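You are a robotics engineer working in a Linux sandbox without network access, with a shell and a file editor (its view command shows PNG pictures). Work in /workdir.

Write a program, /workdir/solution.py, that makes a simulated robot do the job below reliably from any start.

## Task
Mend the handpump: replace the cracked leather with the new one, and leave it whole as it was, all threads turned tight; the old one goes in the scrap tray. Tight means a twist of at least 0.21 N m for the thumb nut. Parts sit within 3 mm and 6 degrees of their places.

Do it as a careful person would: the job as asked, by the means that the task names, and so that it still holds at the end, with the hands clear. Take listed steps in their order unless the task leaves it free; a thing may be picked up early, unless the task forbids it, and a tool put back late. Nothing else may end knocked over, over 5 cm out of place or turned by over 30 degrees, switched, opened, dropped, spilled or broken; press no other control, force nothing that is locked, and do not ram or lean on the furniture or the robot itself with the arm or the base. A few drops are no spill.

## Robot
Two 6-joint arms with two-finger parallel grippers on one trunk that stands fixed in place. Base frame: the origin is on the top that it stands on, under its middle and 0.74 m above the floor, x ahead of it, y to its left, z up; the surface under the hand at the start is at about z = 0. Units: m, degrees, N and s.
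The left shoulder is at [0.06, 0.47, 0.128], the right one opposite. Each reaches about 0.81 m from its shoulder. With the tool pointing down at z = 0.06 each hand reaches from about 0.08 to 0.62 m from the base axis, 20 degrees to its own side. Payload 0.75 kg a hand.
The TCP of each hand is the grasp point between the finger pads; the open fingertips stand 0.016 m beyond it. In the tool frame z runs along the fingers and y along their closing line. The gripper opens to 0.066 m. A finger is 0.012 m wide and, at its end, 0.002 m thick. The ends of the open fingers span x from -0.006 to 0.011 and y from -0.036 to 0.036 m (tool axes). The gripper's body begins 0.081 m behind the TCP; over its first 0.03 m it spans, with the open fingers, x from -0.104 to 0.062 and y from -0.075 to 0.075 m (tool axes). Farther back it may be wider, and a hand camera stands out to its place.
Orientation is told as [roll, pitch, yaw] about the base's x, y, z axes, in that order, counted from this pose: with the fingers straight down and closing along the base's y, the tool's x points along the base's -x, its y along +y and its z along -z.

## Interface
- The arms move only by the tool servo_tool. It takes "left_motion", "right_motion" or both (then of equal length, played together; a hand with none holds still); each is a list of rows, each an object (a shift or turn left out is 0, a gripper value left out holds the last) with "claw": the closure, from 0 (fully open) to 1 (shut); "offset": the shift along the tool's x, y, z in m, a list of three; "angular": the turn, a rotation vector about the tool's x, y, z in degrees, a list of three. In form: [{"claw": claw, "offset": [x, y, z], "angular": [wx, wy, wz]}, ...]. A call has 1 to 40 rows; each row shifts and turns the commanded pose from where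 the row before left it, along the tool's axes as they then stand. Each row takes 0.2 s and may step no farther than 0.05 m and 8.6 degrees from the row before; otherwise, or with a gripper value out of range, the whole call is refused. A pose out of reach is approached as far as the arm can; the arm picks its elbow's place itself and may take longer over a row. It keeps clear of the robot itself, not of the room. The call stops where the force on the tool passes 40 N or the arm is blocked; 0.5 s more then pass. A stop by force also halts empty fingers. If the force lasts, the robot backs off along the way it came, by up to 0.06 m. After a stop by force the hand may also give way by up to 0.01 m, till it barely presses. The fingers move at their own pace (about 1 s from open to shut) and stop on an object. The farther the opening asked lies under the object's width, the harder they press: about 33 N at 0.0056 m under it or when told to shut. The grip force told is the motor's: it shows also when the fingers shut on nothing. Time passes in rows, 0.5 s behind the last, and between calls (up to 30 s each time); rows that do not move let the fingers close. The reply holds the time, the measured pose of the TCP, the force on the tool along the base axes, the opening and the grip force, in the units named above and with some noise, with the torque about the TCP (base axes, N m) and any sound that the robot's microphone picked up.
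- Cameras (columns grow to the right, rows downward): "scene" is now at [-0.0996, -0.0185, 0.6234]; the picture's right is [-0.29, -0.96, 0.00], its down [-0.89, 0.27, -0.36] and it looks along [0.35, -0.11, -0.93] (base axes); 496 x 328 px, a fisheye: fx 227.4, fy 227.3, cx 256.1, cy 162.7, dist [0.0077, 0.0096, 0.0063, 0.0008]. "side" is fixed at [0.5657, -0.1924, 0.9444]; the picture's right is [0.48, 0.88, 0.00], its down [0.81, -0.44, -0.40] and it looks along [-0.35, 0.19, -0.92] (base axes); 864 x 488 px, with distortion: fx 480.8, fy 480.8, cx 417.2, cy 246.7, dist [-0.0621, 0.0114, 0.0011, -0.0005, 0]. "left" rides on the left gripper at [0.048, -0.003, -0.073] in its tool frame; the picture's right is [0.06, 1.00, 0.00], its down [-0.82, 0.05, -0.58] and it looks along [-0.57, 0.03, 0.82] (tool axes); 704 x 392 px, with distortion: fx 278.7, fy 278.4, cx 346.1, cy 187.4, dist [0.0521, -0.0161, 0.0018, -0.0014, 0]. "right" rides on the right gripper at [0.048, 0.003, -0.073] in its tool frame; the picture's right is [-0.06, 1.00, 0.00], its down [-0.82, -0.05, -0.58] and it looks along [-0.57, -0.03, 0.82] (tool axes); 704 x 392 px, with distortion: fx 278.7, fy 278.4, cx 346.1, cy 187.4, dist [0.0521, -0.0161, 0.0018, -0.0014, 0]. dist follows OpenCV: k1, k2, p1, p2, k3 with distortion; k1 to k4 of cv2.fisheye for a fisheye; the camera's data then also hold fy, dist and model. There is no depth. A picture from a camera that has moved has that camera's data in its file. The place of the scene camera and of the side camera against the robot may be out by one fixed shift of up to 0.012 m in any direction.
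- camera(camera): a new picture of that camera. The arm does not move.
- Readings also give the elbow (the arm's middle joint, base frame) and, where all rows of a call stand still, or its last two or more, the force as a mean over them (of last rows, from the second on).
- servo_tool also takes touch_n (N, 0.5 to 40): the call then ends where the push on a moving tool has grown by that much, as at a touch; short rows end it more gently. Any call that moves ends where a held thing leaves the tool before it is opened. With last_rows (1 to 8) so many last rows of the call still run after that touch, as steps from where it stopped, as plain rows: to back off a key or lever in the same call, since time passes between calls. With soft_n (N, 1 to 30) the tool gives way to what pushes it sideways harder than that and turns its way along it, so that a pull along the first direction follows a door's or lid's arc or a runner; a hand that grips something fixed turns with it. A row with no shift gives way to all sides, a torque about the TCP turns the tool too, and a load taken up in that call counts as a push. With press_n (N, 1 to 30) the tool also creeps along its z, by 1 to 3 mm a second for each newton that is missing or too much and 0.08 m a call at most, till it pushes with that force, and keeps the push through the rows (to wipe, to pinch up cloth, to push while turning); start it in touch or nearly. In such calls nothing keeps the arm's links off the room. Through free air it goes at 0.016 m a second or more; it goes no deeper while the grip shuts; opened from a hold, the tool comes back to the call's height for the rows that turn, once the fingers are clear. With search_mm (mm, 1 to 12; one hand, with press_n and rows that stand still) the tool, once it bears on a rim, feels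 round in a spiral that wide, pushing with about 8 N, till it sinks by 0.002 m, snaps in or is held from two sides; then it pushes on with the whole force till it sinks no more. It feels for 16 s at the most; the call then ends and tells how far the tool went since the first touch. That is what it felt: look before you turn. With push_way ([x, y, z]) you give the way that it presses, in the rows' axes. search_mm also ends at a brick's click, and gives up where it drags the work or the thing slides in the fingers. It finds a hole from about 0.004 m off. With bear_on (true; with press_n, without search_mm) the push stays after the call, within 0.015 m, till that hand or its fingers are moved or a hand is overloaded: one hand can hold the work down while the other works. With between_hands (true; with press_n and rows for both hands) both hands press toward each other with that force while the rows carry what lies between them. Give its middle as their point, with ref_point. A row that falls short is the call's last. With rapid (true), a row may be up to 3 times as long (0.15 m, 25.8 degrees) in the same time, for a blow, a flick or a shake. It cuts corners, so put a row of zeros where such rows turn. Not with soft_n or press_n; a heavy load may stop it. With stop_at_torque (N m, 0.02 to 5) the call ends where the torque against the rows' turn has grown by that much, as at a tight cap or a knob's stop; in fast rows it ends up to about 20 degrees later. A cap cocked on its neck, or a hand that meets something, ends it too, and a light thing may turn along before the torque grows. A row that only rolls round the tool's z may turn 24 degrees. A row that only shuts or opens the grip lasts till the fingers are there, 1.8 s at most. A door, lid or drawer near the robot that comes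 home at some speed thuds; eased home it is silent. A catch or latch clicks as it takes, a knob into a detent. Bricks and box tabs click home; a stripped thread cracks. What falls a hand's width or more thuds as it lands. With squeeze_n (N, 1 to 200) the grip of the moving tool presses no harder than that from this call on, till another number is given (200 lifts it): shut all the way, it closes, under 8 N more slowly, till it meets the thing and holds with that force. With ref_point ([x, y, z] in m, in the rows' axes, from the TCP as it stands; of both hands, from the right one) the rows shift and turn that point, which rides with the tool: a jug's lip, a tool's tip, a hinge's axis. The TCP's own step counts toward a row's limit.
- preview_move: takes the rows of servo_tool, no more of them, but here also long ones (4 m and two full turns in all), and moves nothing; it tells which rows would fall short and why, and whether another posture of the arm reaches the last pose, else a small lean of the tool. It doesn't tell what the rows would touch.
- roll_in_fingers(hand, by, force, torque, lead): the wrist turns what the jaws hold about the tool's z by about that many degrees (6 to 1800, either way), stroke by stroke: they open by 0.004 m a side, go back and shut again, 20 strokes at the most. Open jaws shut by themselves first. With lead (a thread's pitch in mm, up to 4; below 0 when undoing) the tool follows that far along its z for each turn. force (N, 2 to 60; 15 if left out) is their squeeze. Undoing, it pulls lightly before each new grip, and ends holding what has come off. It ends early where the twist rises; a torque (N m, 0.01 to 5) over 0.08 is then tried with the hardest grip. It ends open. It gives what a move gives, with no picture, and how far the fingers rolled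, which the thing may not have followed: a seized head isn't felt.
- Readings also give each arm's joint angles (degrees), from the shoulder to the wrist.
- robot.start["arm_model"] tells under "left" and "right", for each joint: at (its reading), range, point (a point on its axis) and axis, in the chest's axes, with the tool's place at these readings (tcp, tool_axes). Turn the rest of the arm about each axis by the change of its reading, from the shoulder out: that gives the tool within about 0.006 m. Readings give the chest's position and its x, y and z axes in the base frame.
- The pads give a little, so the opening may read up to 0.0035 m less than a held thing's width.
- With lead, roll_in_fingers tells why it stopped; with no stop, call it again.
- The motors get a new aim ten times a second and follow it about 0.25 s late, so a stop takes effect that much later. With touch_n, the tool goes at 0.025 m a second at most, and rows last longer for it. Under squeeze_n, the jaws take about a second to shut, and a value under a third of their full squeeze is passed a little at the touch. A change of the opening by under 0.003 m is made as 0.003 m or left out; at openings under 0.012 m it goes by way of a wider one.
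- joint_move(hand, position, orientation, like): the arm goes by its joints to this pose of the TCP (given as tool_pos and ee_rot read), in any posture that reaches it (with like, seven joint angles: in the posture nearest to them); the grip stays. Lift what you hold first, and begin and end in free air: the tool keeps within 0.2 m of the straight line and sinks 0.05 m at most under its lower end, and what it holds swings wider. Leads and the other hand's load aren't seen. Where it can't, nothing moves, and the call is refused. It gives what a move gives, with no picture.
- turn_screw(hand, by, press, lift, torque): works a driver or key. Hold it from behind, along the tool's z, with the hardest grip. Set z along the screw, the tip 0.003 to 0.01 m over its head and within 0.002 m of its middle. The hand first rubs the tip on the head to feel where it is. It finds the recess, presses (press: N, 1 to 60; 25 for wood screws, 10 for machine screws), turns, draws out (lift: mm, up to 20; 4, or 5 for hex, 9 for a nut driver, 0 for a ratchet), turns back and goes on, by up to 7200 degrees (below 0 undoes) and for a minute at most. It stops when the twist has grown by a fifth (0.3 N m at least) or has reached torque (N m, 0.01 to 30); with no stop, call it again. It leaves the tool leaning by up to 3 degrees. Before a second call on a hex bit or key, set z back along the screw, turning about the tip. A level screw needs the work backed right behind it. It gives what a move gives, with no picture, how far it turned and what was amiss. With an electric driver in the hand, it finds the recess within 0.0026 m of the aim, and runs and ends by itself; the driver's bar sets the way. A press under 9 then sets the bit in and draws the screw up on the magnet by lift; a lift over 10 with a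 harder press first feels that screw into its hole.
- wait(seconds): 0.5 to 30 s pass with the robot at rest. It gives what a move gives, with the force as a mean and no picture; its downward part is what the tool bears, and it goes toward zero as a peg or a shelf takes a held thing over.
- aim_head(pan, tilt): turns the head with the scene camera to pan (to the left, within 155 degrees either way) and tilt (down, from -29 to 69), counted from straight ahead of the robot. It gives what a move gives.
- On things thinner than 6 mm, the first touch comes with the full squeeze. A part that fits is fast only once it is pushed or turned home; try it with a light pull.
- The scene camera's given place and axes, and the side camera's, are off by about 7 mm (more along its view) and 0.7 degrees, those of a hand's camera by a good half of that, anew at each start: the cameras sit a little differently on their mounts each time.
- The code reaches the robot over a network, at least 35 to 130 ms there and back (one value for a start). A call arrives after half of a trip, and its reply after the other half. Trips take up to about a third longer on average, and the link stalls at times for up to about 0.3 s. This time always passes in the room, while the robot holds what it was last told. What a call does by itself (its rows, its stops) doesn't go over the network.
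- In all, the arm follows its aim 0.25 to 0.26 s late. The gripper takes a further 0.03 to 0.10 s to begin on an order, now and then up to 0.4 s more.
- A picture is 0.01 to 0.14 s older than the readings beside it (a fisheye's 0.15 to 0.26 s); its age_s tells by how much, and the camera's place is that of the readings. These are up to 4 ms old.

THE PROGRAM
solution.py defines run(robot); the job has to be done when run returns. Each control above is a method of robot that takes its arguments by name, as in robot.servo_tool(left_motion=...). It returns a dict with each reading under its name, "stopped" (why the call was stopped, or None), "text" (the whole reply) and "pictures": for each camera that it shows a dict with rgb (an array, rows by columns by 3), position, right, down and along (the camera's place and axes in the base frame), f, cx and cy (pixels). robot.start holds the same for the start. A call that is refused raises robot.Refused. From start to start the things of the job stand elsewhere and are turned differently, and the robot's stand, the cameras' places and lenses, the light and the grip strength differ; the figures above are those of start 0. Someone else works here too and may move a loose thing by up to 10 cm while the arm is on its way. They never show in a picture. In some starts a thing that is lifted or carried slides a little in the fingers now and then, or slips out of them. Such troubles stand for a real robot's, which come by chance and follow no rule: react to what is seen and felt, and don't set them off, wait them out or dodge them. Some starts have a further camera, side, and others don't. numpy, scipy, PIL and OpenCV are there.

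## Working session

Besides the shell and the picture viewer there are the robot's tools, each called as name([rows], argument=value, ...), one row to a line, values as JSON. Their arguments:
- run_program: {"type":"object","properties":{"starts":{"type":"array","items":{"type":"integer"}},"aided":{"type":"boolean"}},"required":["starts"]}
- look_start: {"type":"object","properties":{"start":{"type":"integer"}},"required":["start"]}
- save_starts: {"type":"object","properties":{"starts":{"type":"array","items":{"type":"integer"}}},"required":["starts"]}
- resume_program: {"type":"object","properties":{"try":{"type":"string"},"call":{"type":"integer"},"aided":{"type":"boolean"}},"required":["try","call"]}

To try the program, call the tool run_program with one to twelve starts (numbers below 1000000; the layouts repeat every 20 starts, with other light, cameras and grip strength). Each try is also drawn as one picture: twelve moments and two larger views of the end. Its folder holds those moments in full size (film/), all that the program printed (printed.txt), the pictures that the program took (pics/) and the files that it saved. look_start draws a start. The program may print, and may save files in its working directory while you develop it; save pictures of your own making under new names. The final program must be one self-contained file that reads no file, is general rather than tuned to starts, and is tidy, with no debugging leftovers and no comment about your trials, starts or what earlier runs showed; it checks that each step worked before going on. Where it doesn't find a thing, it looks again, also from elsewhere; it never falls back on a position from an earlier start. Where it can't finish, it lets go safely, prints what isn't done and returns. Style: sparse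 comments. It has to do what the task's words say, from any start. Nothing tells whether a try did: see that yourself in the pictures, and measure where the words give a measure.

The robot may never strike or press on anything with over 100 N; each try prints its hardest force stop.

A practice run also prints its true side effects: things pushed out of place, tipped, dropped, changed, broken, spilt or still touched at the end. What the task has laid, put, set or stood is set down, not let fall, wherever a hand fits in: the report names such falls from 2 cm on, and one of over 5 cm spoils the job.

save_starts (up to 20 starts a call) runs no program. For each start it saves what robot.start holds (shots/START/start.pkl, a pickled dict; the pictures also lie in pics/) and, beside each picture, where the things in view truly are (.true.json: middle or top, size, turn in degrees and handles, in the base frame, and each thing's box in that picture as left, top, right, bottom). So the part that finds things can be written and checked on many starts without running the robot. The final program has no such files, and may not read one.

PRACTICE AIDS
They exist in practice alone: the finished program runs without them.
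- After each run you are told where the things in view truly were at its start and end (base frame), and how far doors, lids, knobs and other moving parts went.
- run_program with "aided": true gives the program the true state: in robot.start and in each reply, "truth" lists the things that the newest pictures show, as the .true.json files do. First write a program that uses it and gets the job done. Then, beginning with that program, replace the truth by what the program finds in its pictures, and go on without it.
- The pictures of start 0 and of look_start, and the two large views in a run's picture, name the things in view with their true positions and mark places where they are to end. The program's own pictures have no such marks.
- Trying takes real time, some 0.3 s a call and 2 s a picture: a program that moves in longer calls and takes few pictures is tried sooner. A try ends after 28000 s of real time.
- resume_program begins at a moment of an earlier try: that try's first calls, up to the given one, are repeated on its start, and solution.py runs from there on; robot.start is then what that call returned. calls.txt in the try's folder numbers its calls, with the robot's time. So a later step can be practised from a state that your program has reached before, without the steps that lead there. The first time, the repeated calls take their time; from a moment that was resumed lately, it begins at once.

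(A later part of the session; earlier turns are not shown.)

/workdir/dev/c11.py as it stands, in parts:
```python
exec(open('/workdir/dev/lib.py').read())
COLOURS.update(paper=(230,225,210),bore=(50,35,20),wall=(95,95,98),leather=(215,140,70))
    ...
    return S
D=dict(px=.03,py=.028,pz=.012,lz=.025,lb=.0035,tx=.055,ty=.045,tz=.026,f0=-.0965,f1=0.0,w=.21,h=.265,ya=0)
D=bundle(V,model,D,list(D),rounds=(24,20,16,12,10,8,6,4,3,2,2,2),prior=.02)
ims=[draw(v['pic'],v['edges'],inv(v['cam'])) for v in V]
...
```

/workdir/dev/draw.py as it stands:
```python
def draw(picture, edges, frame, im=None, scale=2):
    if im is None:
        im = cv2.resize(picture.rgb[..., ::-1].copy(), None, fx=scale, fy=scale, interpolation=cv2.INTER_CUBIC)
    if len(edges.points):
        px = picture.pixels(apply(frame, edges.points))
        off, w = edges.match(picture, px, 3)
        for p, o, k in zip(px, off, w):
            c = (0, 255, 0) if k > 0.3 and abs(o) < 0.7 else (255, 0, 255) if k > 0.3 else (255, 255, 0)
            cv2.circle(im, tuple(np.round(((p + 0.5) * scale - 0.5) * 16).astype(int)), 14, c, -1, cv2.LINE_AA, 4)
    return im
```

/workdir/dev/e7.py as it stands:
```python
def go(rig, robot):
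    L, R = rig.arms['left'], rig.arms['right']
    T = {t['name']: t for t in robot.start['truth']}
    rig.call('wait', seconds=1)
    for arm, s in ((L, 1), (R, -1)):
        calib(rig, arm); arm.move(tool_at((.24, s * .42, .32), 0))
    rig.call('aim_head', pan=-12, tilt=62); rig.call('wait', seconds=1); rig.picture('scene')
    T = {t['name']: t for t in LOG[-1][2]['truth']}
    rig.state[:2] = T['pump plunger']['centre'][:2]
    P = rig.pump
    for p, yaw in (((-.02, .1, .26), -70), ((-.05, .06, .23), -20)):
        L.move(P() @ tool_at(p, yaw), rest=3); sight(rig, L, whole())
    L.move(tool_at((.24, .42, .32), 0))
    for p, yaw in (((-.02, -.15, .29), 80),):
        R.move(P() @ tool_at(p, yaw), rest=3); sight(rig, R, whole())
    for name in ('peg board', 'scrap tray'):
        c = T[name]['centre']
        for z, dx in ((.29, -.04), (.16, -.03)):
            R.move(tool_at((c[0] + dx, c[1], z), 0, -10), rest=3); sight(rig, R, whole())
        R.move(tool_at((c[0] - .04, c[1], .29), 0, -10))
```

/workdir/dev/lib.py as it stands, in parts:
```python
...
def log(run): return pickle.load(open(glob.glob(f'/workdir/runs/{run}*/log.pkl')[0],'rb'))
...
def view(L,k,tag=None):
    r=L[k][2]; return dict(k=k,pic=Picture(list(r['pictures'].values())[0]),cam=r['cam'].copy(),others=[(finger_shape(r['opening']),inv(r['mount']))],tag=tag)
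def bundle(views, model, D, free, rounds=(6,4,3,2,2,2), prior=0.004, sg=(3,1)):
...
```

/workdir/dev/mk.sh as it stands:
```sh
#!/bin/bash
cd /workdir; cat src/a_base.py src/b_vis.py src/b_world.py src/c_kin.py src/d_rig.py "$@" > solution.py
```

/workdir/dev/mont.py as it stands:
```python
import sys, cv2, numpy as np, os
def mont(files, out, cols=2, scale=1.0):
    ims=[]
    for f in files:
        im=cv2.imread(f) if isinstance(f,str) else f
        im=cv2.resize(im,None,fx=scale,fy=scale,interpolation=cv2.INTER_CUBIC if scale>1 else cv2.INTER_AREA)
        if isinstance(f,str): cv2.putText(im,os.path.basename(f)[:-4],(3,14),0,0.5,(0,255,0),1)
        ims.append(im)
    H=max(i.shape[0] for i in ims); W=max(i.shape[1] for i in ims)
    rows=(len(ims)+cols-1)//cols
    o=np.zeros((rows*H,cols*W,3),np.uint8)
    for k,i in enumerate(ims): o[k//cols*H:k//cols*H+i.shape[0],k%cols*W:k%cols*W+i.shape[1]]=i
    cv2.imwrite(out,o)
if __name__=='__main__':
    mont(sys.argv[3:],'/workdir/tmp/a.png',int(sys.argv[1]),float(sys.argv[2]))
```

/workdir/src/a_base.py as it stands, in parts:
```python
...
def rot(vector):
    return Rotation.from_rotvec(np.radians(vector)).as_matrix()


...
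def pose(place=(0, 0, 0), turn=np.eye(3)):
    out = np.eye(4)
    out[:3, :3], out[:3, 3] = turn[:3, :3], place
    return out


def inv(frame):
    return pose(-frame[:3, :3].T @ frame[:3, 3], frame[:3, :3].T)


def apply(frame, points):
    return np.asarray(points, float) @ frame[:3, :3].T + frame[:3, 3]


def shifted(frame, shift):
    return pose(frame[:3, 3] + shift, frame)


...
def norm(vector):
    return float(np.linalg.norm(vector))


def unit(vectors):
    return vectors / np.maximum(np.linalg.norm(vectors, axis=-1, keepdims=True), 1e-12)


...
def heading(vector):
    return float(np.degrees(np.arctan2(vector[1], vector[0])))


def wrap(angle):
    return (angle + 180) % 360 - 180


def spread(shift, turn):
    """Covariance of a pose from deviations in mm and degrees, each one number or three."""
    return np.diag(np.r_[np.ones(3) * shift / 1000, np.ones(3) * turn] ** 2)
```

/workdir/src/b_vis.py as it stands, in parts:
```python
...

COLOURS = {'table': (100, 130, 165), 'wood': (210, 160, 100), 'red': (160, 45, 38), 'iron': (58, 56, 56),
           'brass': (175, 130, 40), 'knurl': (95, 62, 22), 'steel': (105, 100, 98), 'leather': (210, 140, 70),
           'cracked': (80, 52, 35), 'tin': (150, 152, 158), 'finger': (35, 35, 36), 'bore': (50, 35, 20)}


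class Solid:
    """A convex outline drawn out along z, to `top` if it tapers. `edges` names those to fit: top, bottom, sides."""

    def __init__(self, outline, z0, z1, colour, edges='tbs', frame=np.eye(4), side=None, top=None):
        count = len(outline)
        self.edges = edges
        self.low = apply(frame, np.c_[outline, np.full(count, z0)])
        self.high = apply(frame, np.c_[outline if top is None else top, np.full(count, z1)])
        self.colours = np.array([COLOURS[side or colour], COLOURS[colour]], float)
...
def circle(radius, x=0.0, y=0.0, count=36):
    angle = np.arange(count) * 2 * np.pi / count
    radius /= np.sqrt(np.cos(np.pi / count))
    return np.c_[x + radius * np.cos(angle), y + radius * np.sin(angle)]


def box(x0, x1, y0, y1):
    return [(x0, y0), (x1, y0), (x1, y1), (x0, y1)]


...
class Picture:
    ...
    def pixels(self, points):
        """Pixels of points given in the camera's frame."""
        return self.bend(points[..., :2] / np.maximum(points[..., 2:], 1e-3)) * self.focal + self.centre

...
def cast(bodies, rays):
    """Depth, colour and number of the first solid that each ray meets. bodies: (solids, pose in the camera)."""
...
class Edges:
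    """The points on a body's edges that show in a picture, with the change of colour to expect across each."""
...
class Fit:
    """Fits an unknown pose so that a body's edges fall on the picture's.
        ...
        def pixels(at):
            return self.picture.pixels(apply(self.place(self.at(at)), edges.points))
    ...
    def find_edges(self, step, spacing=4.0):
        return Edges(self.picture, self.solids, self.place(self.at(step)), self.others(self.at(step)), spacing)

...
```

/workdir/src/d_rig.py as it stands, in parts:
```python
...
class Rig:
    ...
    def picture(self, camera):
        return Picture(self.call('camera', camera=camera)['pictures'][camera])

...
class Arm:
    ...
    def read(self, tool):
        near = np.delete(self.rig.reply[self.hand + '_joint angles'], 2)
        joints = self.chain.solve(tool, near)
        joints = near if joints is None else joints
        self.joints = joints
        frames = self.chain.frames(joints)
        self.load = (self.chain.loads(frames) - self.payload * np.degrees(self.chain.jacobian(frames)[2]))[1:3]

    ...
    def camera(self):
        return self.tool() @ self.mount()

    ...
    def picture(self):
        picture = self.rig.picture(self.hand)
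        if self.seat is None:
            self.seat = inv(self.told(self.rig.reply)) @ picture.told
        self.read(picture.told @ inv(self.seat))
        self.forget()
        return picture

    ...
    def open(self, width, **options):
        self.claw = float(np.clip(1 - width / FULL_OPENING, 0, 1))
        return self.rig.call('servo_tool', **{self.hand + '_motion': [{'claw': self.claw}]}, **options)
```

View /workdir/tmp/a.png

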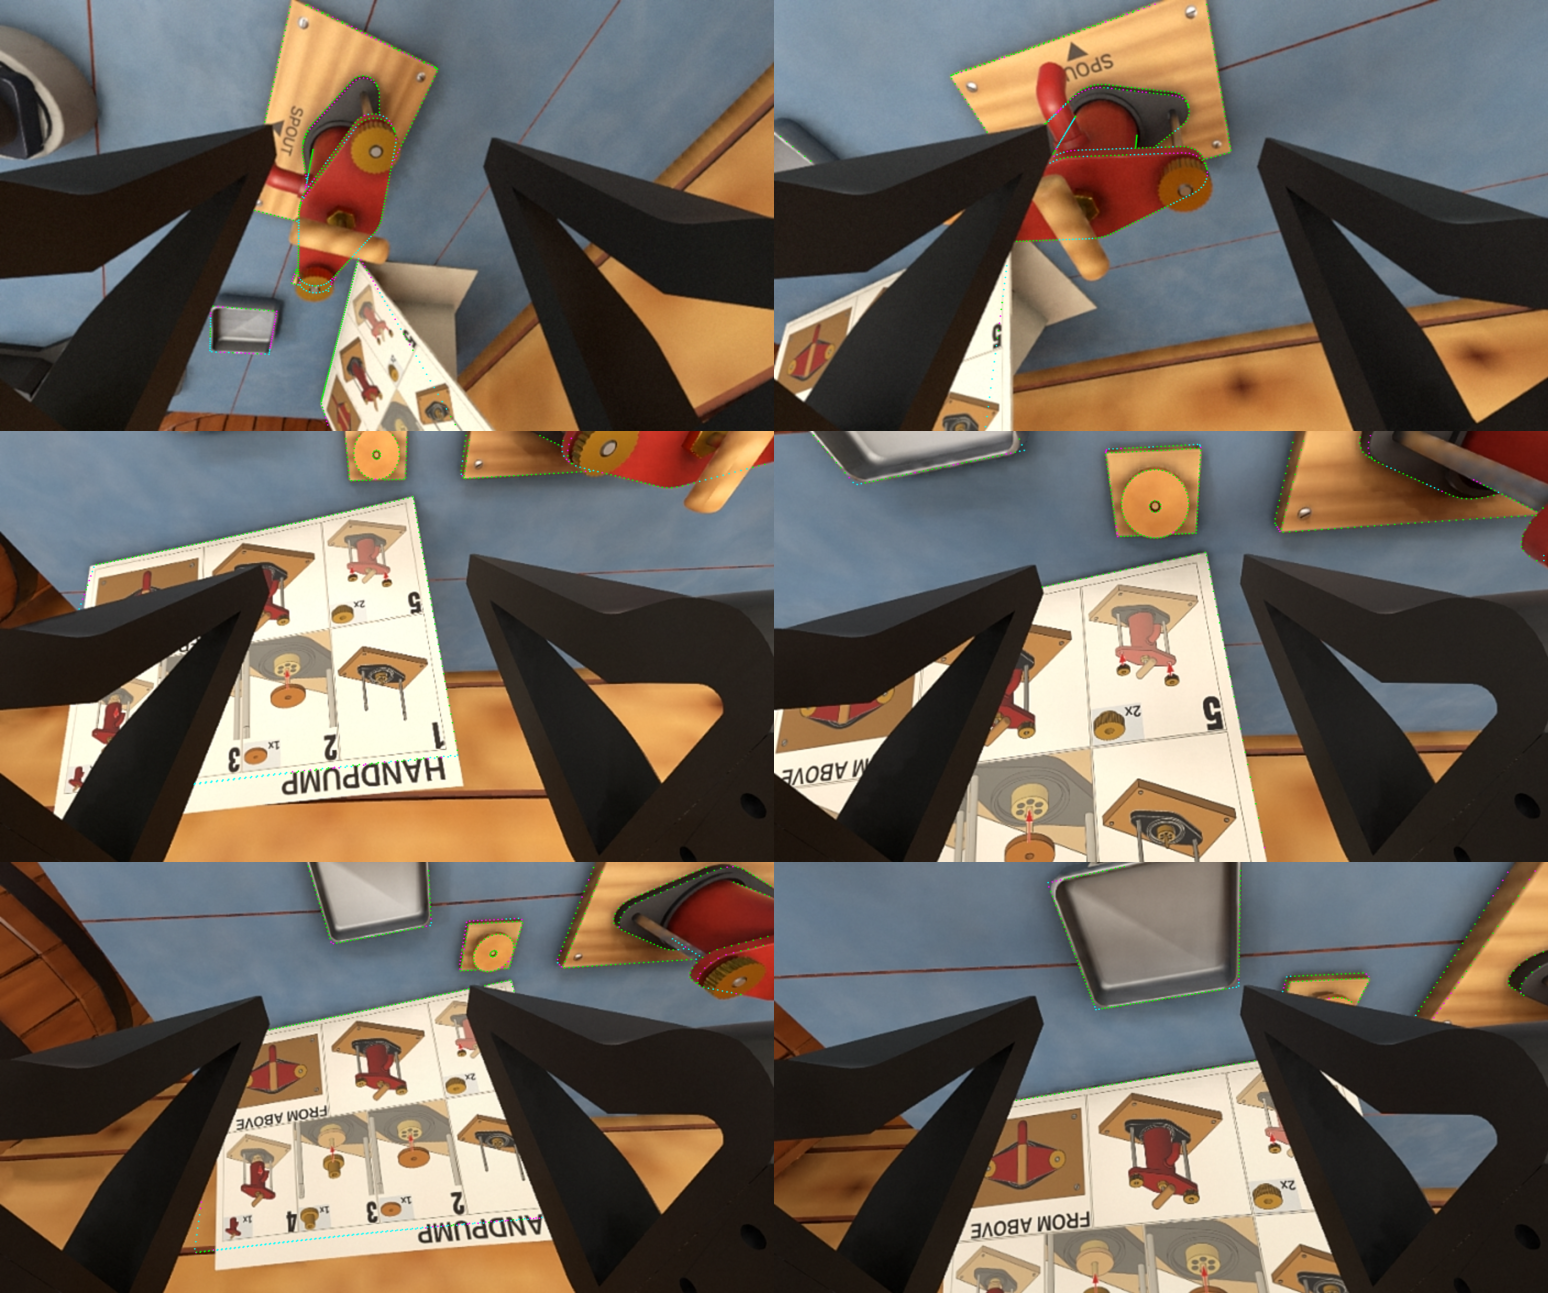

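```bash
cd /workdir && cp -r src tmp/src_v0 && python3 - <<'E'
s=open('src/b_vis.py').read()
a=s.index("COLOURS = {"); b=s.index("class Solid:")
s=s[:a]+'''COLOURS = {'table': (100, 130, 165), 'wood': (210, 160, 100), 'red': (160, 45, 38), 'iron': (58, 56, 56),
           'brass': (175, 130, 40), 'knurl': (100, 63, 18), 'shade': (45, 36, 15), 'bore': (50, 35, 20),
           'steel': (105, 100, 98), 'thread': (150, 145, 140), 'hole': (70, 50, 55), 'paint': (65, 55, 42),
           'leather': (215, 140, 70), 'cracked': (66, 62, 58), 'tin': (120, 120, 122), 'paper': (230, 225, 210),
           'finger': (35, 35, 36)}


'''+s[b:]
open('src/b_vis.py','w').write(s)
E
cat > src/b_world.py <<'E'


# ---------------------------------------------------------------- shapes of the things
# The pump's frame: on the table under the valve's pin, x away from the spout, y along the studs.
# Each part's frame is the middle of its underside.

STUD_Y, STUD_TOP, PIN_TOP, SEAT_TOP, BARREL_FOOT, FLANGE_TOP = 0.064, 0.159, 0.064, 0.042, 0.030, 0.142
LEATHER_HEIGHT, NUT_HEIGHT, HANDLE_HEIGHT, PEG_SHOULDER, TRAY_FLOOR = 0.005, 0.016, 0.1397, 0.020, 0.004
FINGERTIP = 0.0166


def lozenge(middle, end):
    """Outline of a flange: a round middle and a round ear at each stud."""
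    bend = np.arcsin((middle - end) / STUD_Y)
    arcs = [(middle, 0, -bend, bend), (end, STUD_Y, bend, np.pi - bend),
            (middle, 0, np.pi - bend, np.pi + bend), (end, -STUD_Y, np.pi + bend, 2 * np.pi - bend)]
    return np.array([(radius * np.cos(a), y + radius * np.sin(a))
                     for radius, y, first, last in arcs for a in np.linspace(first, last, 11 if y else 6)])


def disc(radius, z0, z1, colour, edges='tbs', at=(0, 0), **more):
    return Solid(circle(radius, *at, 36 if radius > 0.006 else 16), z0, z1, colour, edges, **more)


def dot(radius, z, colour, at=(0, 0)):
    return disc(radius, z, z + 1e-4, colour, 't', at)


def rod(radius, z0, z1, tip, colour, tip_colour, at=(0, 0)):
    return [disc(radius, z0, z1 - 0.002, colour, 's', at),
            disc(radius, z1 - 0.002, z1, tip_colour, 't', at, top=circle(tip, *at, 16))]


def level(height):
    """The frame for a solid that lies along x."""
    return pose(height * Z, rot(90 * Y))


def block(x0, x1, y, z0, z1):
    return Solid(box(x0, x1, -y, y), z0, z1, 'finger', '')


def finger_shape(opening):
    solids = []
    for side in (-1, 1):
        def section(x0, x1, y0, y1):
            return box(x0, x1, *sorted((side * (opening / 2 + y0), side * (opening / 2 + y1))))
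        waist = section(-0.0173, 0.0181, 0.0043, 0.0222)
        solids += [Solid(waist, -0.03, FINGERTIP, 'finger', 'ts', top=section(-0.0013, 0.0087, 0, 0.0018)),
                   Solid(section(-0.03, 0.026, 0.007, 0.03), -0.085, -0.03, 'finger', '', top=waist),
                   Solid(section(0.01, 0.032, 0.005, 0.028), -0.068, -0.05, 'finger', '')]
    return solids


def barrel_shape(stroke):
    return [disc(0.029, 0, 0.1028, 'red', 's'),
            Solid(lozenge(0.0307, 0.0146), 0.1028, 0.1114, 'red'),
            *(dot(0.0051, 0.1114, 'hole', at) for at in STUDS),
            disc(0.008, -0.058, -0.025, 'red', 's', frame=level(0.0836)),
            disc(0.009, 0.06, 0.088, 'red', '', (-0.066, 0)),
            disc(0.0095, 0.1114, 0.12, 'brass', ''),
            disc(0.003, 0.12, HANDLE_HEIGHT + stroke, 'steel', ''),
            disc(0.0091, -0.0315, 0.0315, 'wood', 's', frame=level(HANDLE_HEIGHT + stroke))]


def leather_shape(colour):
    return [disc(0.022, 0, LEATHER_HEIGHT, colour, 't'), dot(0.0036, LEATHER_HEIGHT, 'bore')]


def moved(solids, frame):
    """The solids as they lie in the frame's outer frame."""
    out = [copy.copy(solid) for solid in solids]
    for solid in out:
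        solid.low, solid.high = apply(frame, solid.low), apply(frame, solid.high)
        solid.along, solid.normals = solid.along @ frame[:3, :3].T, solid.normals @ frame[:3, :3].T
        solid.offsets = solid.offsets + solid.normals @ frame[:3, 3]
    return out


def skin(solids):
    """Points all over the solids' faces."""
    points = []
    for solid in solids:
        run = np.r_[0, np.cumsum(np.linalg.norm(solid.along, axis=1))]
        height = norm(solid.high[0] - solid.low[0])
        pitch = np.clip(run[-1] / 40, 0.003, 0.016)
        index = np.interp(np.arange(0, run[-1], pitch), run, np.arange(len(run)))
        rings = [solid.at(index, index * 0 + share) for share in np.linspace(0, 1, int(height / max(pitch, 0.006)) + 2)]
        middle = solid.high.mean(0)
        shares = np.arange(0, 1, max(pitch, 0.006) / np.linalg.norm(solid.high - middle, axis=1).max())
        points += rings + [middle + (rings[-1] - middle) * share for share in shares]
    points = np.vstack(points)
    return points[np.unique(np.round(points / 0.003), axis=0, return_index=True)[1]]


STUDS = (0, STUD_Y), (0, -STUD_Y)
BASE = [Solid(box(-0.0797, 0.0596, -0.1096, 0.1096), 0.001, 0.0172, 'wood'),
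        Solid([(-0.0748, 0), (-0.0627, -0.0095), (-0.0627, 0.0095)], 0.0172, 0.0173, 'paint', 't'),
        Solid(lozenge(0.0398, 0.0148), 0.019, 0.0292, 'iron'),
        disc(0.036, 0.0292, 0.034, 'iron', ''),
        disc(0.017, 0.0292, SEAT_TOP, 'brass', 't', side='shade'),
        *(dot(0.0033, SEAT_TOP, 'bore', apply(pose(turn=rot((30 + 60 * k) * Z)), 0.0095 * X)[:2]) for k in range(6)),
        *rod(0.0028, SEAT_TOP, PIN_TOP, 0.0017, 'knurl', 'brass'),
        *(solid for at in STUDS for solid in rod(0.0037, 0.0292, STUD_TOP, 0.0029, 'steel', 'thread', at))]
NUT = [disc(0.0148, 0, NUT_HEIGHT, 'brass', 'ts', side='knurl'), dot(0.0043, NUT_HEIGHT, 'bore')]
WEIGHT = [disc(0.016, 0, 0.007, 'brass', 't', side='shade'), disc(0.009, 0.007, 0.024, 'brass', 'ts', side='knurl'),
          dot(0.0034, 0.024, 'bore')]
PEG_BOARD = [Solid(box(-0.03, 0.03, -0.028, 0.028), 0, 0.0084, 'wood'), disc(0.008, 0.0084, PEG_SHOULDER, 'wood', ''),
             disc(0.003, PEG_SHOULDER, 0.024, 'wood', '')]
TRAY = [Solid(box(-0.052, 0.052, -0.041, 0.041), 0, 0.025, 'tin', 't', top=box(-0.055, 0.055, -0.044, 0.044))]
LEAFLET = [Solid(box(-0.094, 0.096, -0.21, 0.21), 0, 0.265, 'paper', top=box(0.008, 0.01, -0.21, 0.21))]
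HAND = [block(-0.03, 0.032, 0.076, -0.125, -0.079), block(-0.065, -0.03, 0.02, -0.135, -0.095),
        block(-0.11, -0.055, 0.023, -0.14, -0.09), block(-0.03, 0.04, 0.035, -0.225, -0.125),
        block(0.03, 0.064, 0.018, -0.09, -0.057)]
FOREARM = [block(-0.04, 0.04, 0.04, -0.03, 0.32)]
TRUNK = [disc(0.045, 0, 0.03, 'finger'), disc(0.025, 0, 0.6, 'finger'),
         *(disc(0.11, 0, 0.11, 'finger', at=(0.06, y)) for y in (-0.47, 0.47))]
E
cat > src/b_xfind.py <<'E'


# ---------------------------------------------------------------- finding things by their colours

def tones(colours):
    """How much each colour is the table's, red, warm (wood, brass, leather), grey or pale, each from 0 to 1."""
    def above(value, edge, width):
        return np.clip((value - edge) / width + 0.5, 0, 1)
    r, g, b = np.moveaxis(np.asarray(colours, np.float32) + 5, -1, 0)
    cool = (b - r) / (r + g + b)
    table, hot = above(cool, 0.075, 0.05), above(-cool, 0.12, 0.07)
    red = hot * above((r - g) / (r - b + 1e-3), 0.8, 0.15)
    return np.stack([table, red, hot - red, 1 - table - hot, (1 - table - hot) * above(g, 140, 40)], -1)


def marks(solids, pitch):
    """Points seen from above on a thing and on the table round it, and the tone to expect at each."""
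    corners = np.vstack([np.vstack([solid.low, solid.high]) for solid in solids])
    spans = [np.arange(np.floor(low / pitch) - 3, np.ceil(high / pitch) + 4) * pitch
             for low, high in zip(corners.min(0)[:2], corners.max(0)[:2])]
    grid = np.stack(np.meshgrid(*spans, [0]), -1)[:, :, 0]
    eye = pose(10 * Z)
    rays = unit(grid.reshape(-1, 3) - eye[:3, 3])
    depth, colour, which = cast([(solids, inv(eye))], rays)
    hit = (which >= 0).reshape(grid.shape[:2]).astype(np.uint8)
    away = cv2.distanceTransform(1 - hit, cv2.DIST_L2, 3).ravel()
    keep = (away == 0) | ((away > 1.2) & (away < 3))
    points = np.where(which[:, None] >= 0, eye[:3, 3] + rays * np.nan_to_num(depth, posinf=0)[:, None], grid.reshape(-1, 3))
    return points[keep], (tones(colour) * [1, 1, 1, 1, 1.1]).argmax(1)[keep]


class TopView:
    """A picture's tones laid out over the table, within `reach` of a place. Known bodies are left out."""

    def __init__(self, picture, camera, middle, reach, cell, known=()):
        self.picture, self.camera, self.cell, self.layers = picture, camera, cell, {}
        steps = np.arange(-reach, reach, cell)
        self.grid = np.stack(np.meshgrid(middle[0] + steps, middle[1] + steps, [0]), -1)[:, :, 0]
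        self.tones = tones(picture.smooth)
        for solids, frame in known:
            for solid in solids:
                corners = apply(frame, np.vstack([solid.low, solid.high]))
                if (corners[:, 2] > 0.005).sum() > 2:
                    outline = cv2.convexHull(picture.pixels(corners[corners[:, 2] > 0.005]).clip(-3000, 3000).astype(np.int32))
                    hidden = cv2.fillConvexPoly(np.zeros(self.tones.shape[:2], np.uint8), outline, 1)
                    self.tones[cv2.dilate(hidden, np.ones((3, 3))) > 0] = UNSEEN

    def layer(self, tone, height):
        if height not in self.layers:
            seen = apply(inv(self.camera), self.grid + height * Z)
            self.layers[height] = self.picture.pixels(seen).astype(np.float32)
        return cv2.remap(self.tones[..., tone].copy(), self.layers[height], None, cv2.INTER_LINEAR, borderValue=UNSEEN[tone])

    def find(self, solids, yaws):
        """The best places for a thing that stands on the table, each with its score from 0 to 1."""
        size = np.ptp(np.vstack([solid.low for solid in solids])[:, :2], axis=0).min()
        points, expected = marks(solids, max(size / 12, self.cell))
        heights = np.round(points[:, 2] / 0.015) * 0.015
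        counts = np.bincount(expected)
        weights = counts[expected] ** -0.5 / np.sqrt(counts).sum()
        groups = {key: self.layer(*key) for key in set(zip(expected, heights))}
        half = int(np.linalg.norm(points[:, :2], axis=1).max() / self.cell) + 2
        scores = np.zeros((len(yaws), *self.grid.shape[:2]), np.float32)
        for score, yaw in zip(scores, yaws):
            cells = np.round(points @ rot(yaw * Z).T / self.cell).astype(int) + half
            for (tone, height), layer in groups.items():
                chosen, kernel = (expected == tone) & (heights == height), np.zeros((2 * half + 1,) * 2, np.float32)
                np.add.at(kernel, (cells[chosen, 1], cells[chosen, 0]), weights[chosen])
                score += cv2.filter2D(layer, -1, kernel, borderType=cv2.BORDER_CONSTANT)
        best, found = scores.max(0), []
        for _ in range(3):
            at = np.unravel_index(best.argmax(), best.shape)
            found.append((float(best[at]), pose(self.grid[at], rot(yaws[scores[:, at[0], at[1]].argmax()] * Z))))
            best[np.linalg.norm(self.grid - self.grid[at], axis=-1) < 0.7 * size] = 0
        return found


UNSEEN = 0.6, 0.1, 0.1, 0.1, 0.1
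E
cat > dev/t1.py <<'E'
exec(open('/workdir/dev/lib.py').read())
TR={}
for s in range(20):
    T={}
    for f in glob.glob(f'/workdir/shots/{s}/pics/*.true.json'):
        for t in json.load(open(f))['things']: T[t['name']]=t
    TR[s]=T
whole=BASE+moved(barrel_shape(0),pose(.03*Z))+sum([moved(NUT,pose((*a,.142))) for a in STUDS],[])
peg=PEG_BOARD+moved(leather_shape('leather'),pose(.02*Z))
ims=[]
for s in range(100,110):
    L=log(f'009_start{s}'); pic=Picture(L[8][2]['pictures']['scene']); T=TR[s%20]
    for t in L[8][2]['truth']: T[t['name']]=t
    known=[(TRUNK,inv(pic.told))]; t0=time.time(); out=''
    im=None
    for name,S,yaws,y0 in (('handpump leaflet',LEAFLET,np.arange(-60,61,5),90),('pump plunger',whole,np.arange(-180,180,8),None),('scrap tray',TRAY,np.arange(-90,90,10),0),('peg board',peg,np.arange(-90,90,15),0)):
        tv=TopView(pic,pic.told,(.35,0),.6,.008,known)
        c=tv.find(S,yaws); f=c[0][1]
        fit=Fit(pic,S,f,spread((10,10,3),(.7,.7,5)),lambda fr:inv(pic.told)@fr,lambda _:known)
        known=known+[(S,inv(pic.told)@fit.frame)]
        t=T.get(name); e=lambda f:'%3.0f %3.0f %3.0f'%(*(f[:2,3]-t['centre'][:2])*1e3,wrap(2*(heading(f[:,0])-(0 if y0 is None else t['yaw']+y0)))/2 if y0==0 else heading(f[:,0])-(0 if y0 is None else t['yaw']+y0)) if t else '?'
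        out+='| %.2f/%.2f %s > %s s%.2f '%(c[0][0],c[1][0],e(f),e(fit.frame),fit.support)
        im=draw(pic,fit.find_edges(np.zeros(6)) if 0 else Edges(pic,S,inv(pic.told)@fit.frame,[]),inv(pic.told)@fit.frame,im)
    print(s,out,'%.1fs'%(time.time()-t0)); ims.append(im[:450,200:750]); 
    if s in(100,105,108): ims.append(cv2.resize((tones(pic.smooth)@np.array([[200,80,0],[0,0,255],[0,200,255],[90,90,90],[160,160,160]])).clip(0,255).astype(np.uint8),None,fx=2,fy=2)[:450,200:750])
mont(ims[:12],'/workdir/tmp/a.png',4,.7)
E
python3 dev/t1.py
```

```text
100 | 0.52/0.47   8 -143  64 >  12 -138  62 s0.17 | 0.48/0.48 -513 246 -180 > -533 242 -180 s0.20 | 0.70/0.63  16  11 -85 >  15   7 -84 s0.04 | 0.63/0.62 381 -311  11 > 382 -311  11 s0.02  1.3s
101 | 0.55/0.53 -38   3   2 >  -3  -1   1 s0.34 | 0.48/0.46 499 380 116 > 498 379 116 s0.04 | 0.84/0.77   5  15  -2 >   1  20  -1 s0.45 | 0.65/0.65 424 640   3 > 425 640   3 s0.04  1.3s
102 | 0.59/0.54 -42 -129  69 > -46 -130  72 s0.26 | 0.52/0.49 469 364 -180 > 477 365 180 s0.14 | 0.79/0.79 -328 260  86 > -328 262  85 s0.16 | 0.80/0.69   2 -11 -74 >   5  -6 -74 s0.42  1.3s
103 | 0.57/0.50  13 -173  72 >  14 -171  76 s0.25 | 0.47/0.40 507 372 -60 > 507 370 -60 s0.04 | 0.73/0.67 ? > ? s0.34 | 0.62/0.61   1 -15  -5 >   4 -14  -4 s0.72  1.3s
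104 | 0.57/0.52 -16  20  -0 >  18  27   1 s0.30 | 0.48/0.41 515 430 -60 > 514 429 -60 s0.02 | 0.80/0.73  12  18 -77 >  10  16 -77 s0.22 | 0.67/0.66  19   5   1 >  20   3   1 s0.61  1.3s
105 | 0.57/0.52 -73 -120  78 > -71 -119  83 s0.30 | 0.50/0.46 437 356 -180 > 431 356 -180 s0.03 | 0.86/0.82 -13 -11   6 > -16  -8   6 s0.38 | 0.64/0.63 553 519  32 > 553 519  32 s0.00  1.4s
106 | 0.59/0.58  73 -154  52 >  75 -147  53 s0.17 | 0.54/0.47 -505 222 -180 > -528 220 180 s0.14 | 0.86/0.69  17  -2  -8 >  19  -1  -8 s0.39 | 0.80/0.70  19  -2 -14 >  25  -4 -14 s0.33  1.3s
107 | 0.60/0.59 -77 -119  75 > -73 -114  75 s0.24 | 0.50/0.43 499 388 116 > 499 388 116 s0.06 | 0.75/0.74 -342 -239 -21 > -341 -237 -21 s0.39 | 0.77/0.69  17 -11   6 >  16  -9   4 s0.64  1.3s
108 | 0.62/0.55   9 -21  -4 >   4 -21  -0 s0.29 | 0.51/0.47 467 388 -180 > 474 388 180 s0.12 | 0.86/0.83   0  -5  -3 >  -2   3  -2 s0.48 | 0.68/0.68 -63 232  25 > -59 231  25 s0.30  1.3s
109 | 0.57/0.49  -3 -134  62 >   5 -124  58 s0.17 | 0.52/0.52 495 356   4 > 497 357   4 s0.04 | 0.86/0.81   8  -2 -85 >   8  -8 -85 s0.18 | 0.70/0.67 368 -356 -37 > 368 -356 -37 s0.00  1.4s
```

View /workdir/tmp/a.png

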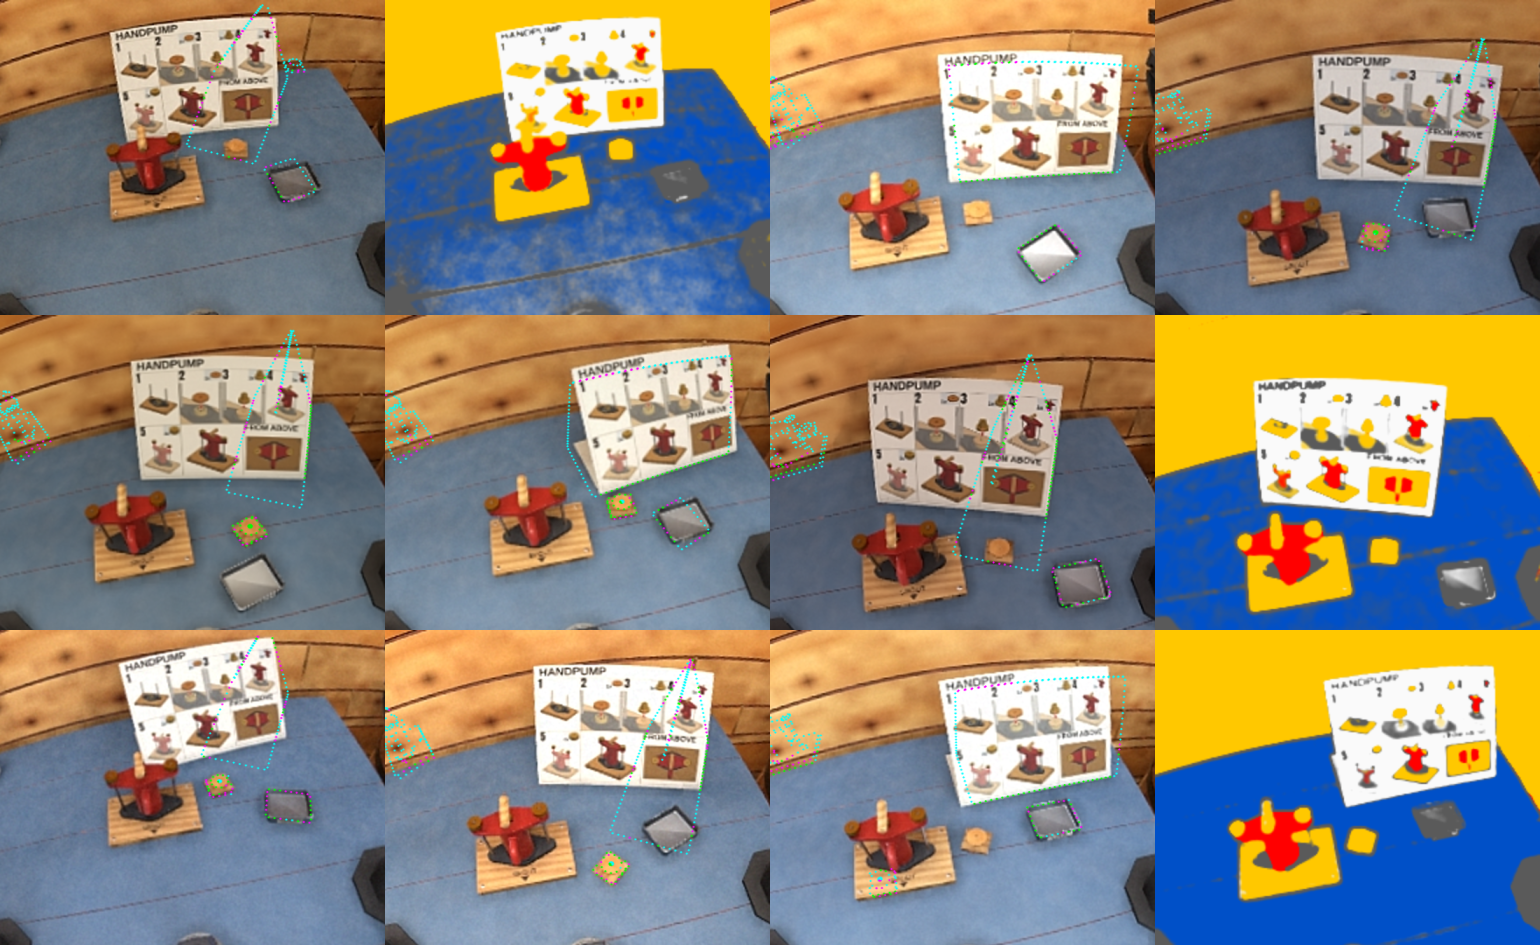

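```bash
cd /workdir && python3 - <<'E'
s=open('src/b_world.py').read()
s=s.replace("disc(0.025, 0, 0.6, 'finger'),","disc(0.025, 0, 0.4, 'finger', top=circle(0.025, -0.08)),")
open('src/b_world.py','w').write(s)
E
cat > src/b_xfind.py <<'E'


# ---------------------------------------------------------------- finding things by their colours

TABLE, RED, WARM, GREY, PALE = range(5)
UNSEEN = 0.6, 0.1, 0.1, 0.1, 0.1


def tones(colours):
    """How much each colour is the table's, red, warm (wood, brass, leather), grey and pale, each from 0 to 1."""
    def above(value, edge, width):
        return np.clip((value - edge) / width + 0.5, 0, 1)
    r, g, b = np.moveaxis(np.asarray(colours, np.float32) + 5, -1, 0)
    cool = (b - r) / (r + g + b)
    table, hot = above(cool, 0.1, 0.05), above(-cool, 0.1, 0.07)
    red, plain = hot * above((r - g) / (r - b + 1e-3), 0.8, 0.15), 1 - table - hot
    return np.stack([table, red, hot - red, 0.99 * plain, plain * above(g, 140, 40)], -1)


def corners(solids):
    return np.vstack([ring for solid in solids for ring in (solid.low, solid.high)])


def marks(solids, eye, pitch):
    """Points that show from the eye on a thing and on the table at its foot, and the tone to expect at each."""
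    shadow = corners(solids)
    shadow = eye + (shadow - eye) * eye[2] / np.maximum(eye[2] - shadow[:, 2:], 0.3 * eye[2])
    spans = [np.arange(np.floor(low / pitch) - 3, np.ceil(high / pitch) + 4) * pitch
             for low, high in zip(shadow.min(0)[:2], shadow.max(0)[:2])]
    grid = np.stack(np.meshgrid(*spans, [0]), -1)[:, :, 0]
    points = grid.reshape(-1, 3)
    rays = unit(points - eye)
    depth, colour, which = cast([(solids, pose(-eye))], rays)
    hit = which >= 0
    points[hit] = eye + rays[hit] * depth[hit, None]
    from_any, from_foot = (cv2.distanceTransform(np.uint8(~part).reshape(grid.shape[:2]), cv2.DIST_L2, 3).ravel()
                           for part in (hit, hit & (points[:, 2] < 0.07)))
    keep = hit | ((from_any > 1.2) & (from_foot < 3))
    return points[keep], tones(colour[keep]).argmax(1)


class TopView:
    """A picture's tones laid out over the table, within `reach` of a place. Known bodies are left out."""

    def __init__(self, picture, camera, middle, reach, cell, known=()):
        self.picture, self.camera, self.middle, self.cell = picture, camera, np.r_[middle[:2], 0], cell
        steps = np.arange(-reach, reach, cell)
        self.grid = np.stack(np.meshgrid(steps, steps, [0]), -1)[:, :, 0] + self.middle
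        self.layers, colours = {}, picture.smooth
        bluish = colours[colours[..., 2] > 1.1 * colours[..., 0] + 5]
        if len(bluish) > 0.02 * picture.size.prod():
            colours = colours * np.median(unit(np.array(COLOURS['table'])) / unit(bluish + 1), 0)
        self.tones = tones(colours)
        hidden = np.zeros(colours.shape[:2], np.uint8)
        for solids, frame in known:
            for solid in solids:
                seen = apply(frame, skin([solid]))
                seen = seen[seen[:, 2] > 0.3 * np.linalg.norm(seen, axis=1)]
                if len(seen):
                    cv2.fillConvexPoly(hidden, cv2.convexHull(picture.pixels(seen).astype(np.int32)), 1)
        self.tones[cv2.dilate(hidden, np.ones((3, 3))) > 0] = UNSEEN

    def layer(self, tone, height):
        if (tone, height) not in self.layers:
            pixels = self.picture.pixels(apply(inv(self.camera), self.grid + height * Z)).astype(np.float32)
            self.layers[tone, height] = cv2.remap(self.tones[..., tone].copy(), pixels, None, cv2.INTER_LINEAR, borderValue=UNSEEN[tone])
        return self.layers[tone, height]

    def score(self, solids, pitch):
        points, expected = marks(solids, self.camera[:3, 3] - self.middle, pitch)
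        heights, counts = np.round(points[:, 2] / 0.015) * 0.015, np.bincount(expected)
        weights = counts[expected] ** -0.5 / np.sqrt(counts).sum()
        cells = np.round(points[:, :2] / self.cell).astype(int)
        half, score = np.abs(cells).max(), 0
        for tone, height in set(zip(expected, heights)):
            chosen, kernel = (expected == tone) & (heights == height), np.zeros((2 * half + 1,) * 2, np.float32)
            np.add.at(kernel, tuple(cells[chosen].T[::-1] + half), weights[chosen])
            score += cv2.filter2D(self.layer(tone, height), -1, kernel, borderType=cv2.BORDER_CONSTANT)
        return score

    def find(self, solids, stances):
        """The three best places for a thing on the table in one of these stances, each with its score from 0 to 1."""
        size = np.ptp(corners(solids)[:, :2], axis=0).min()
        scores = np.array([self.score(moved(solids, stance), max(size / 12, self.cell)) for stance in stances])
        best, found = scores.max(0), []
        for _ in range(3):
            row, column = np.unravel_index(best.argmax(), best.shape)
            found.append((float(best[row, column]), shifted(stances[scores[:, row, column].argmax()], self.grid[row, column])))
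            best[np.linalg.norm(self.grid - self.grid[row, column], axis=-1) < 0.7 * size] = 0
        return found


def headings(first, last, step):
    return [pose(turn=rot(angle * Z)) for angle in range(first, last, step)]
E
python3 - <<'E'
s=open('/workdir/dev/t1.py').read()
s=s.replace("np.arange(-60,61,5)","headings(-60,61,5)").replace("np.arange(-180,180,8)","headings(-180,180,8)").replace("np.arange(-90,90,10)","headings(-90,90,10)").replace("np.arange(-90,90,15)","headings(-45,45,15)")
s=s.replace("tones(pic.smooth)@","TopView(pic,pic.told,(.35,0),.6,.008,known[:1]).tones@")
open('/workdir/dev/t1.py','w').write(s)
E
python3 dev/t1.py
```

```text
100 | 0.74/0.67  32  -7  -1 >  23  -5  -0 s0.55 | 0.85/0.47  15  -2   4 >  13  -4   1 s0.62 | 0.88/0.62   8  -5   5 >  11  -7   3 s0.70 | 0.85/0.68  21  -7 -79 >  19  -5 -79 s0.42  2.6s
101 | 0.78/0.61  10  19   2 >  40  20  -0 s0.61 | 0.76/0.49   3  20   4 >   0  23   1 s0.64 | 0.89/0.82   5  23  -2 >  -0  23  -1 s0.61 | 0.88/0.68   0  24 -87 >   4  24 -88 s0.40  2.7s
102 | 0.79/0.62  14  -9  -1 >  37 -13  -1 s0.59 | 0.78/0.50  13  -4   4 >   8  -4  -0 s0.69 | 0.89/0.76   8  -4   6 >   3  -3   5 s0.45 | 0.88/0.68  10  -3 -89 >   8  -5 -89 s0.55  2.7s
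103 | 0.78/0.68  13 -13   2 >   5 -14   0 s0.50 | 0.81/0.50   3 -12   4 >   3 -11   0 s0.65 | 0.92/0.81 ? > ? s0.31 | 0.86/0.69   1 -15  70 >   4 -14  70 s0.43  2.7s
104 | 0.75/0.63  32  12  -0 >  25   7   1 s0.36 | 0.84/0.48  19   6   4 >  14   7   2 s0.63 | 0.90/0.79  20   2   3 >  19   1   2 s0.85 | 0.87/0.66  19   5 -89 >  21   5 -89 s0.52  2.6s
105 | 0.77/0.62  -9  -8  -2 >  20 -19   0 s0.60 | 0.78/0.49 -11  -4  -4 > -14  -6  -0 s0.69 | 0.93/0.84 -13 -11   6 > -16  -8   6 s0.38 | 0.89/0.68 -15  -9 -73 > -14  -6 -73 s0.30  2.7s
106 | 0.78/0.66  33   6   2 >  30  -1   1 s0.57 | 0.82/0.45  23  -2   4 >  24  -1   1 s0.65 | 0.88/0.65  17  -2   2 >  23  -2   1 s0.67 | 0.86/0.69  27  -2  76 >  28  -3  76 s0.33  2.6s
107 | 0.80/0.66  19  -7   5 >  20  -7   1 s0.51 | 0.81/0.49  19  -4   4 >  12  -6   1 s0.65 | 0.87/0.78  18  -7  -1 >  15  -9   1 s0.85 | 0.86/0.69  17 -11   6 >  16  -9   4 s0.64  2.6s
108 | 0.82/0.63   9   3   1 >  44   0  -1 s0.51 | 0.82/0.49   3  12   4 >  -0   8   1 s0.52 | 0.86/0.83   0   3   7 >  -3   4   5 s0.58 | 0.87/0.67   1   8 -65 >   3   6 -65 s0.35  2.7s
109 | 0.75/0.59  21  10   2 >  57  11  -1 s0.54 | 0.79/0.48  15  12   4 >   9   9   0 s0.67 | 0.89/0.81   8   6   5 >   8   6   2 s0.79 | 0.87/0.69   8   4 -82 >  13   6 -83 s0.51  2.7s
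```

View /workdir/tmp/a.png

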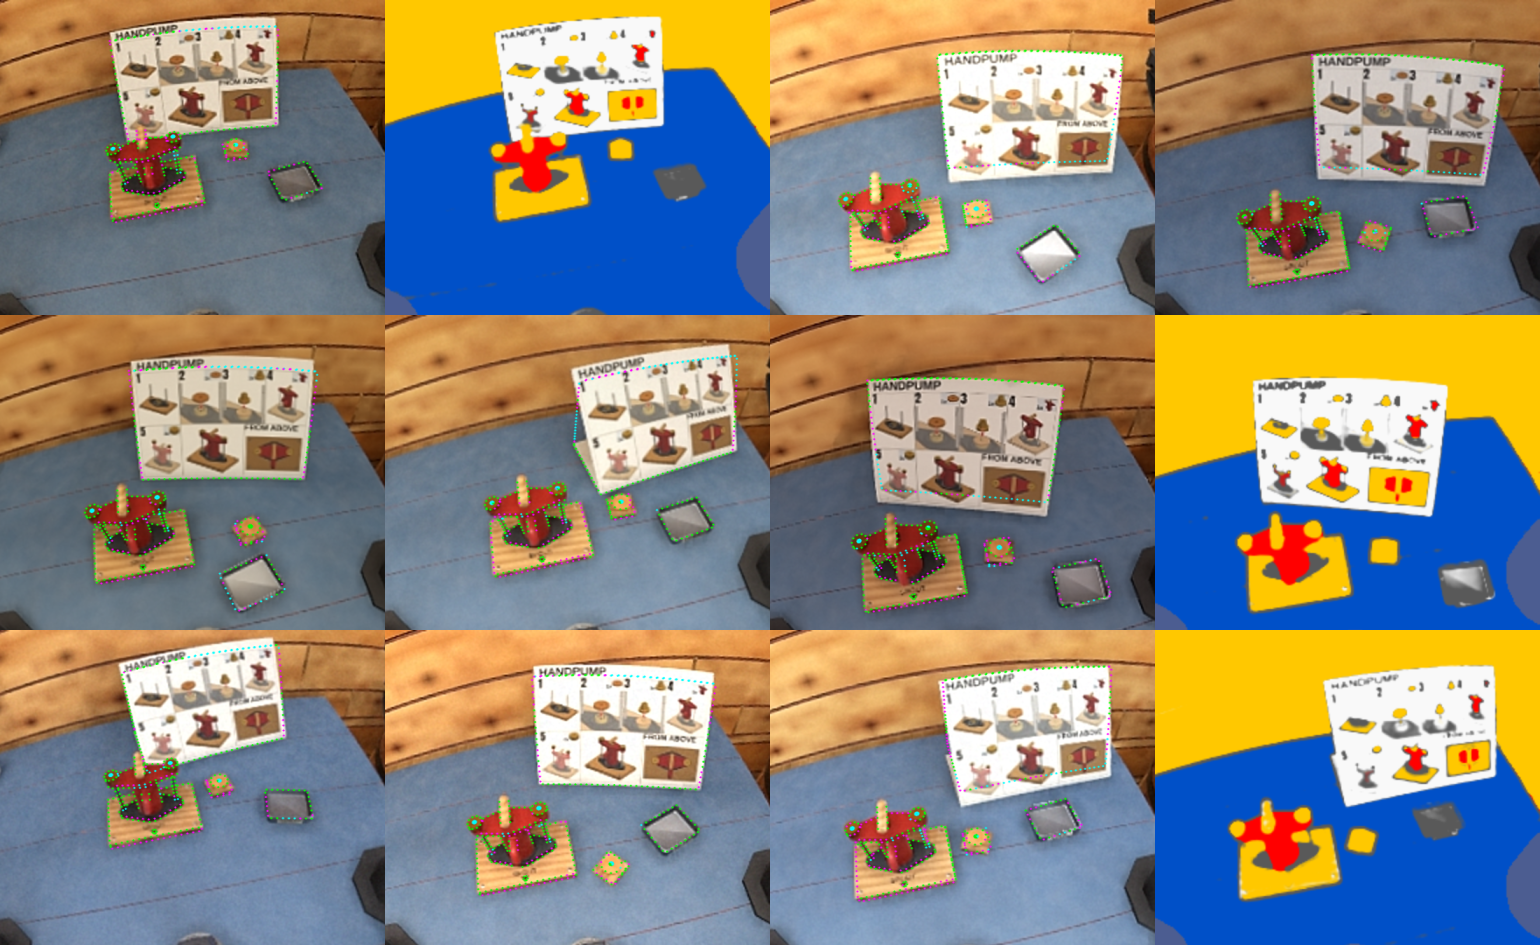

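```bash
cd /workdir && sed -i 's/f1=0.0,w=.21,h=.265/f1=0.014,w=.21,h=.28/; s/rounds=(24,20,16,12,10,8,6,4,3,2,2,2)/rounds=(16,12,10,8,6,4,3,2,2,2)/' dev/c11.py && python3 dev/c11.py && cat > dev/t2.py <<'E'
exec(open('/workdir/dev/t1.py').read().split('ims=[]')[0])
for s in (101,103,105,108,109):
    L=log(f'009_start{s}'); pic=Picture(L[8][2]['pictures']['scene'])
    tv=TopView(pic,pic.told,(.35,0),.6,.008,[(TRUNK,inv(pic.told))])
    print(s,[(round(c,2),f[:2,3].round(2).tolist(),round(Fit(pic,TRAY,f,spread((10,10,3),(.7,.7,5)),lambda fr:inv(pic.told)@fr,lambda _:[]).support,2)) for c,f in tv.find(TRAY,headings(-90,90,10))])
E
python3 dev/t2.py
```

```text
rms 0.278 2205
px=29.87(0.11), py=27.79(0.10), pz=8.47(0.28), lz=24.36(0.32), lb=3.73(0.19), tx=52.91(0.16), ty=42.47(0.14), tz=23.46(0.38), f0=-93.72(0.26), f1=16.26(1.53), w=209.62(0.20), h=274.89(0.54), ya=1.12(0.74)
101 [(0.89, [0.15, -0.19], 0.61), (0.82, [-0.1, 0.5], 0.21), (0.8, [-0.09, -0.45], 0.27)]
103 [(0.92, [0.13, -0.13], 0.31), (0.81, [-0.09, -0.5], 0.27), (0.8, [-0.09, 0.46], 0.21)]
105 [(0.93, [0.1, -0.26], 0.38), (0.84, [-0.11, -0.49], 0.26), (0.83, [-0.1, 0.46], 0.15)]
108 [(0.86, [0.3, -0.26], 0.58), (0.83, [-0.1, 0.49], 0.24), (0.81, [-0.09, -0.48], 0.27)]
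109 [(0.89, [0.22, -0.23], 0.79), (0.81, [-0.17, 0.06], 0.18), (0.78, [-0.08, -0.47], 0.28)]
```

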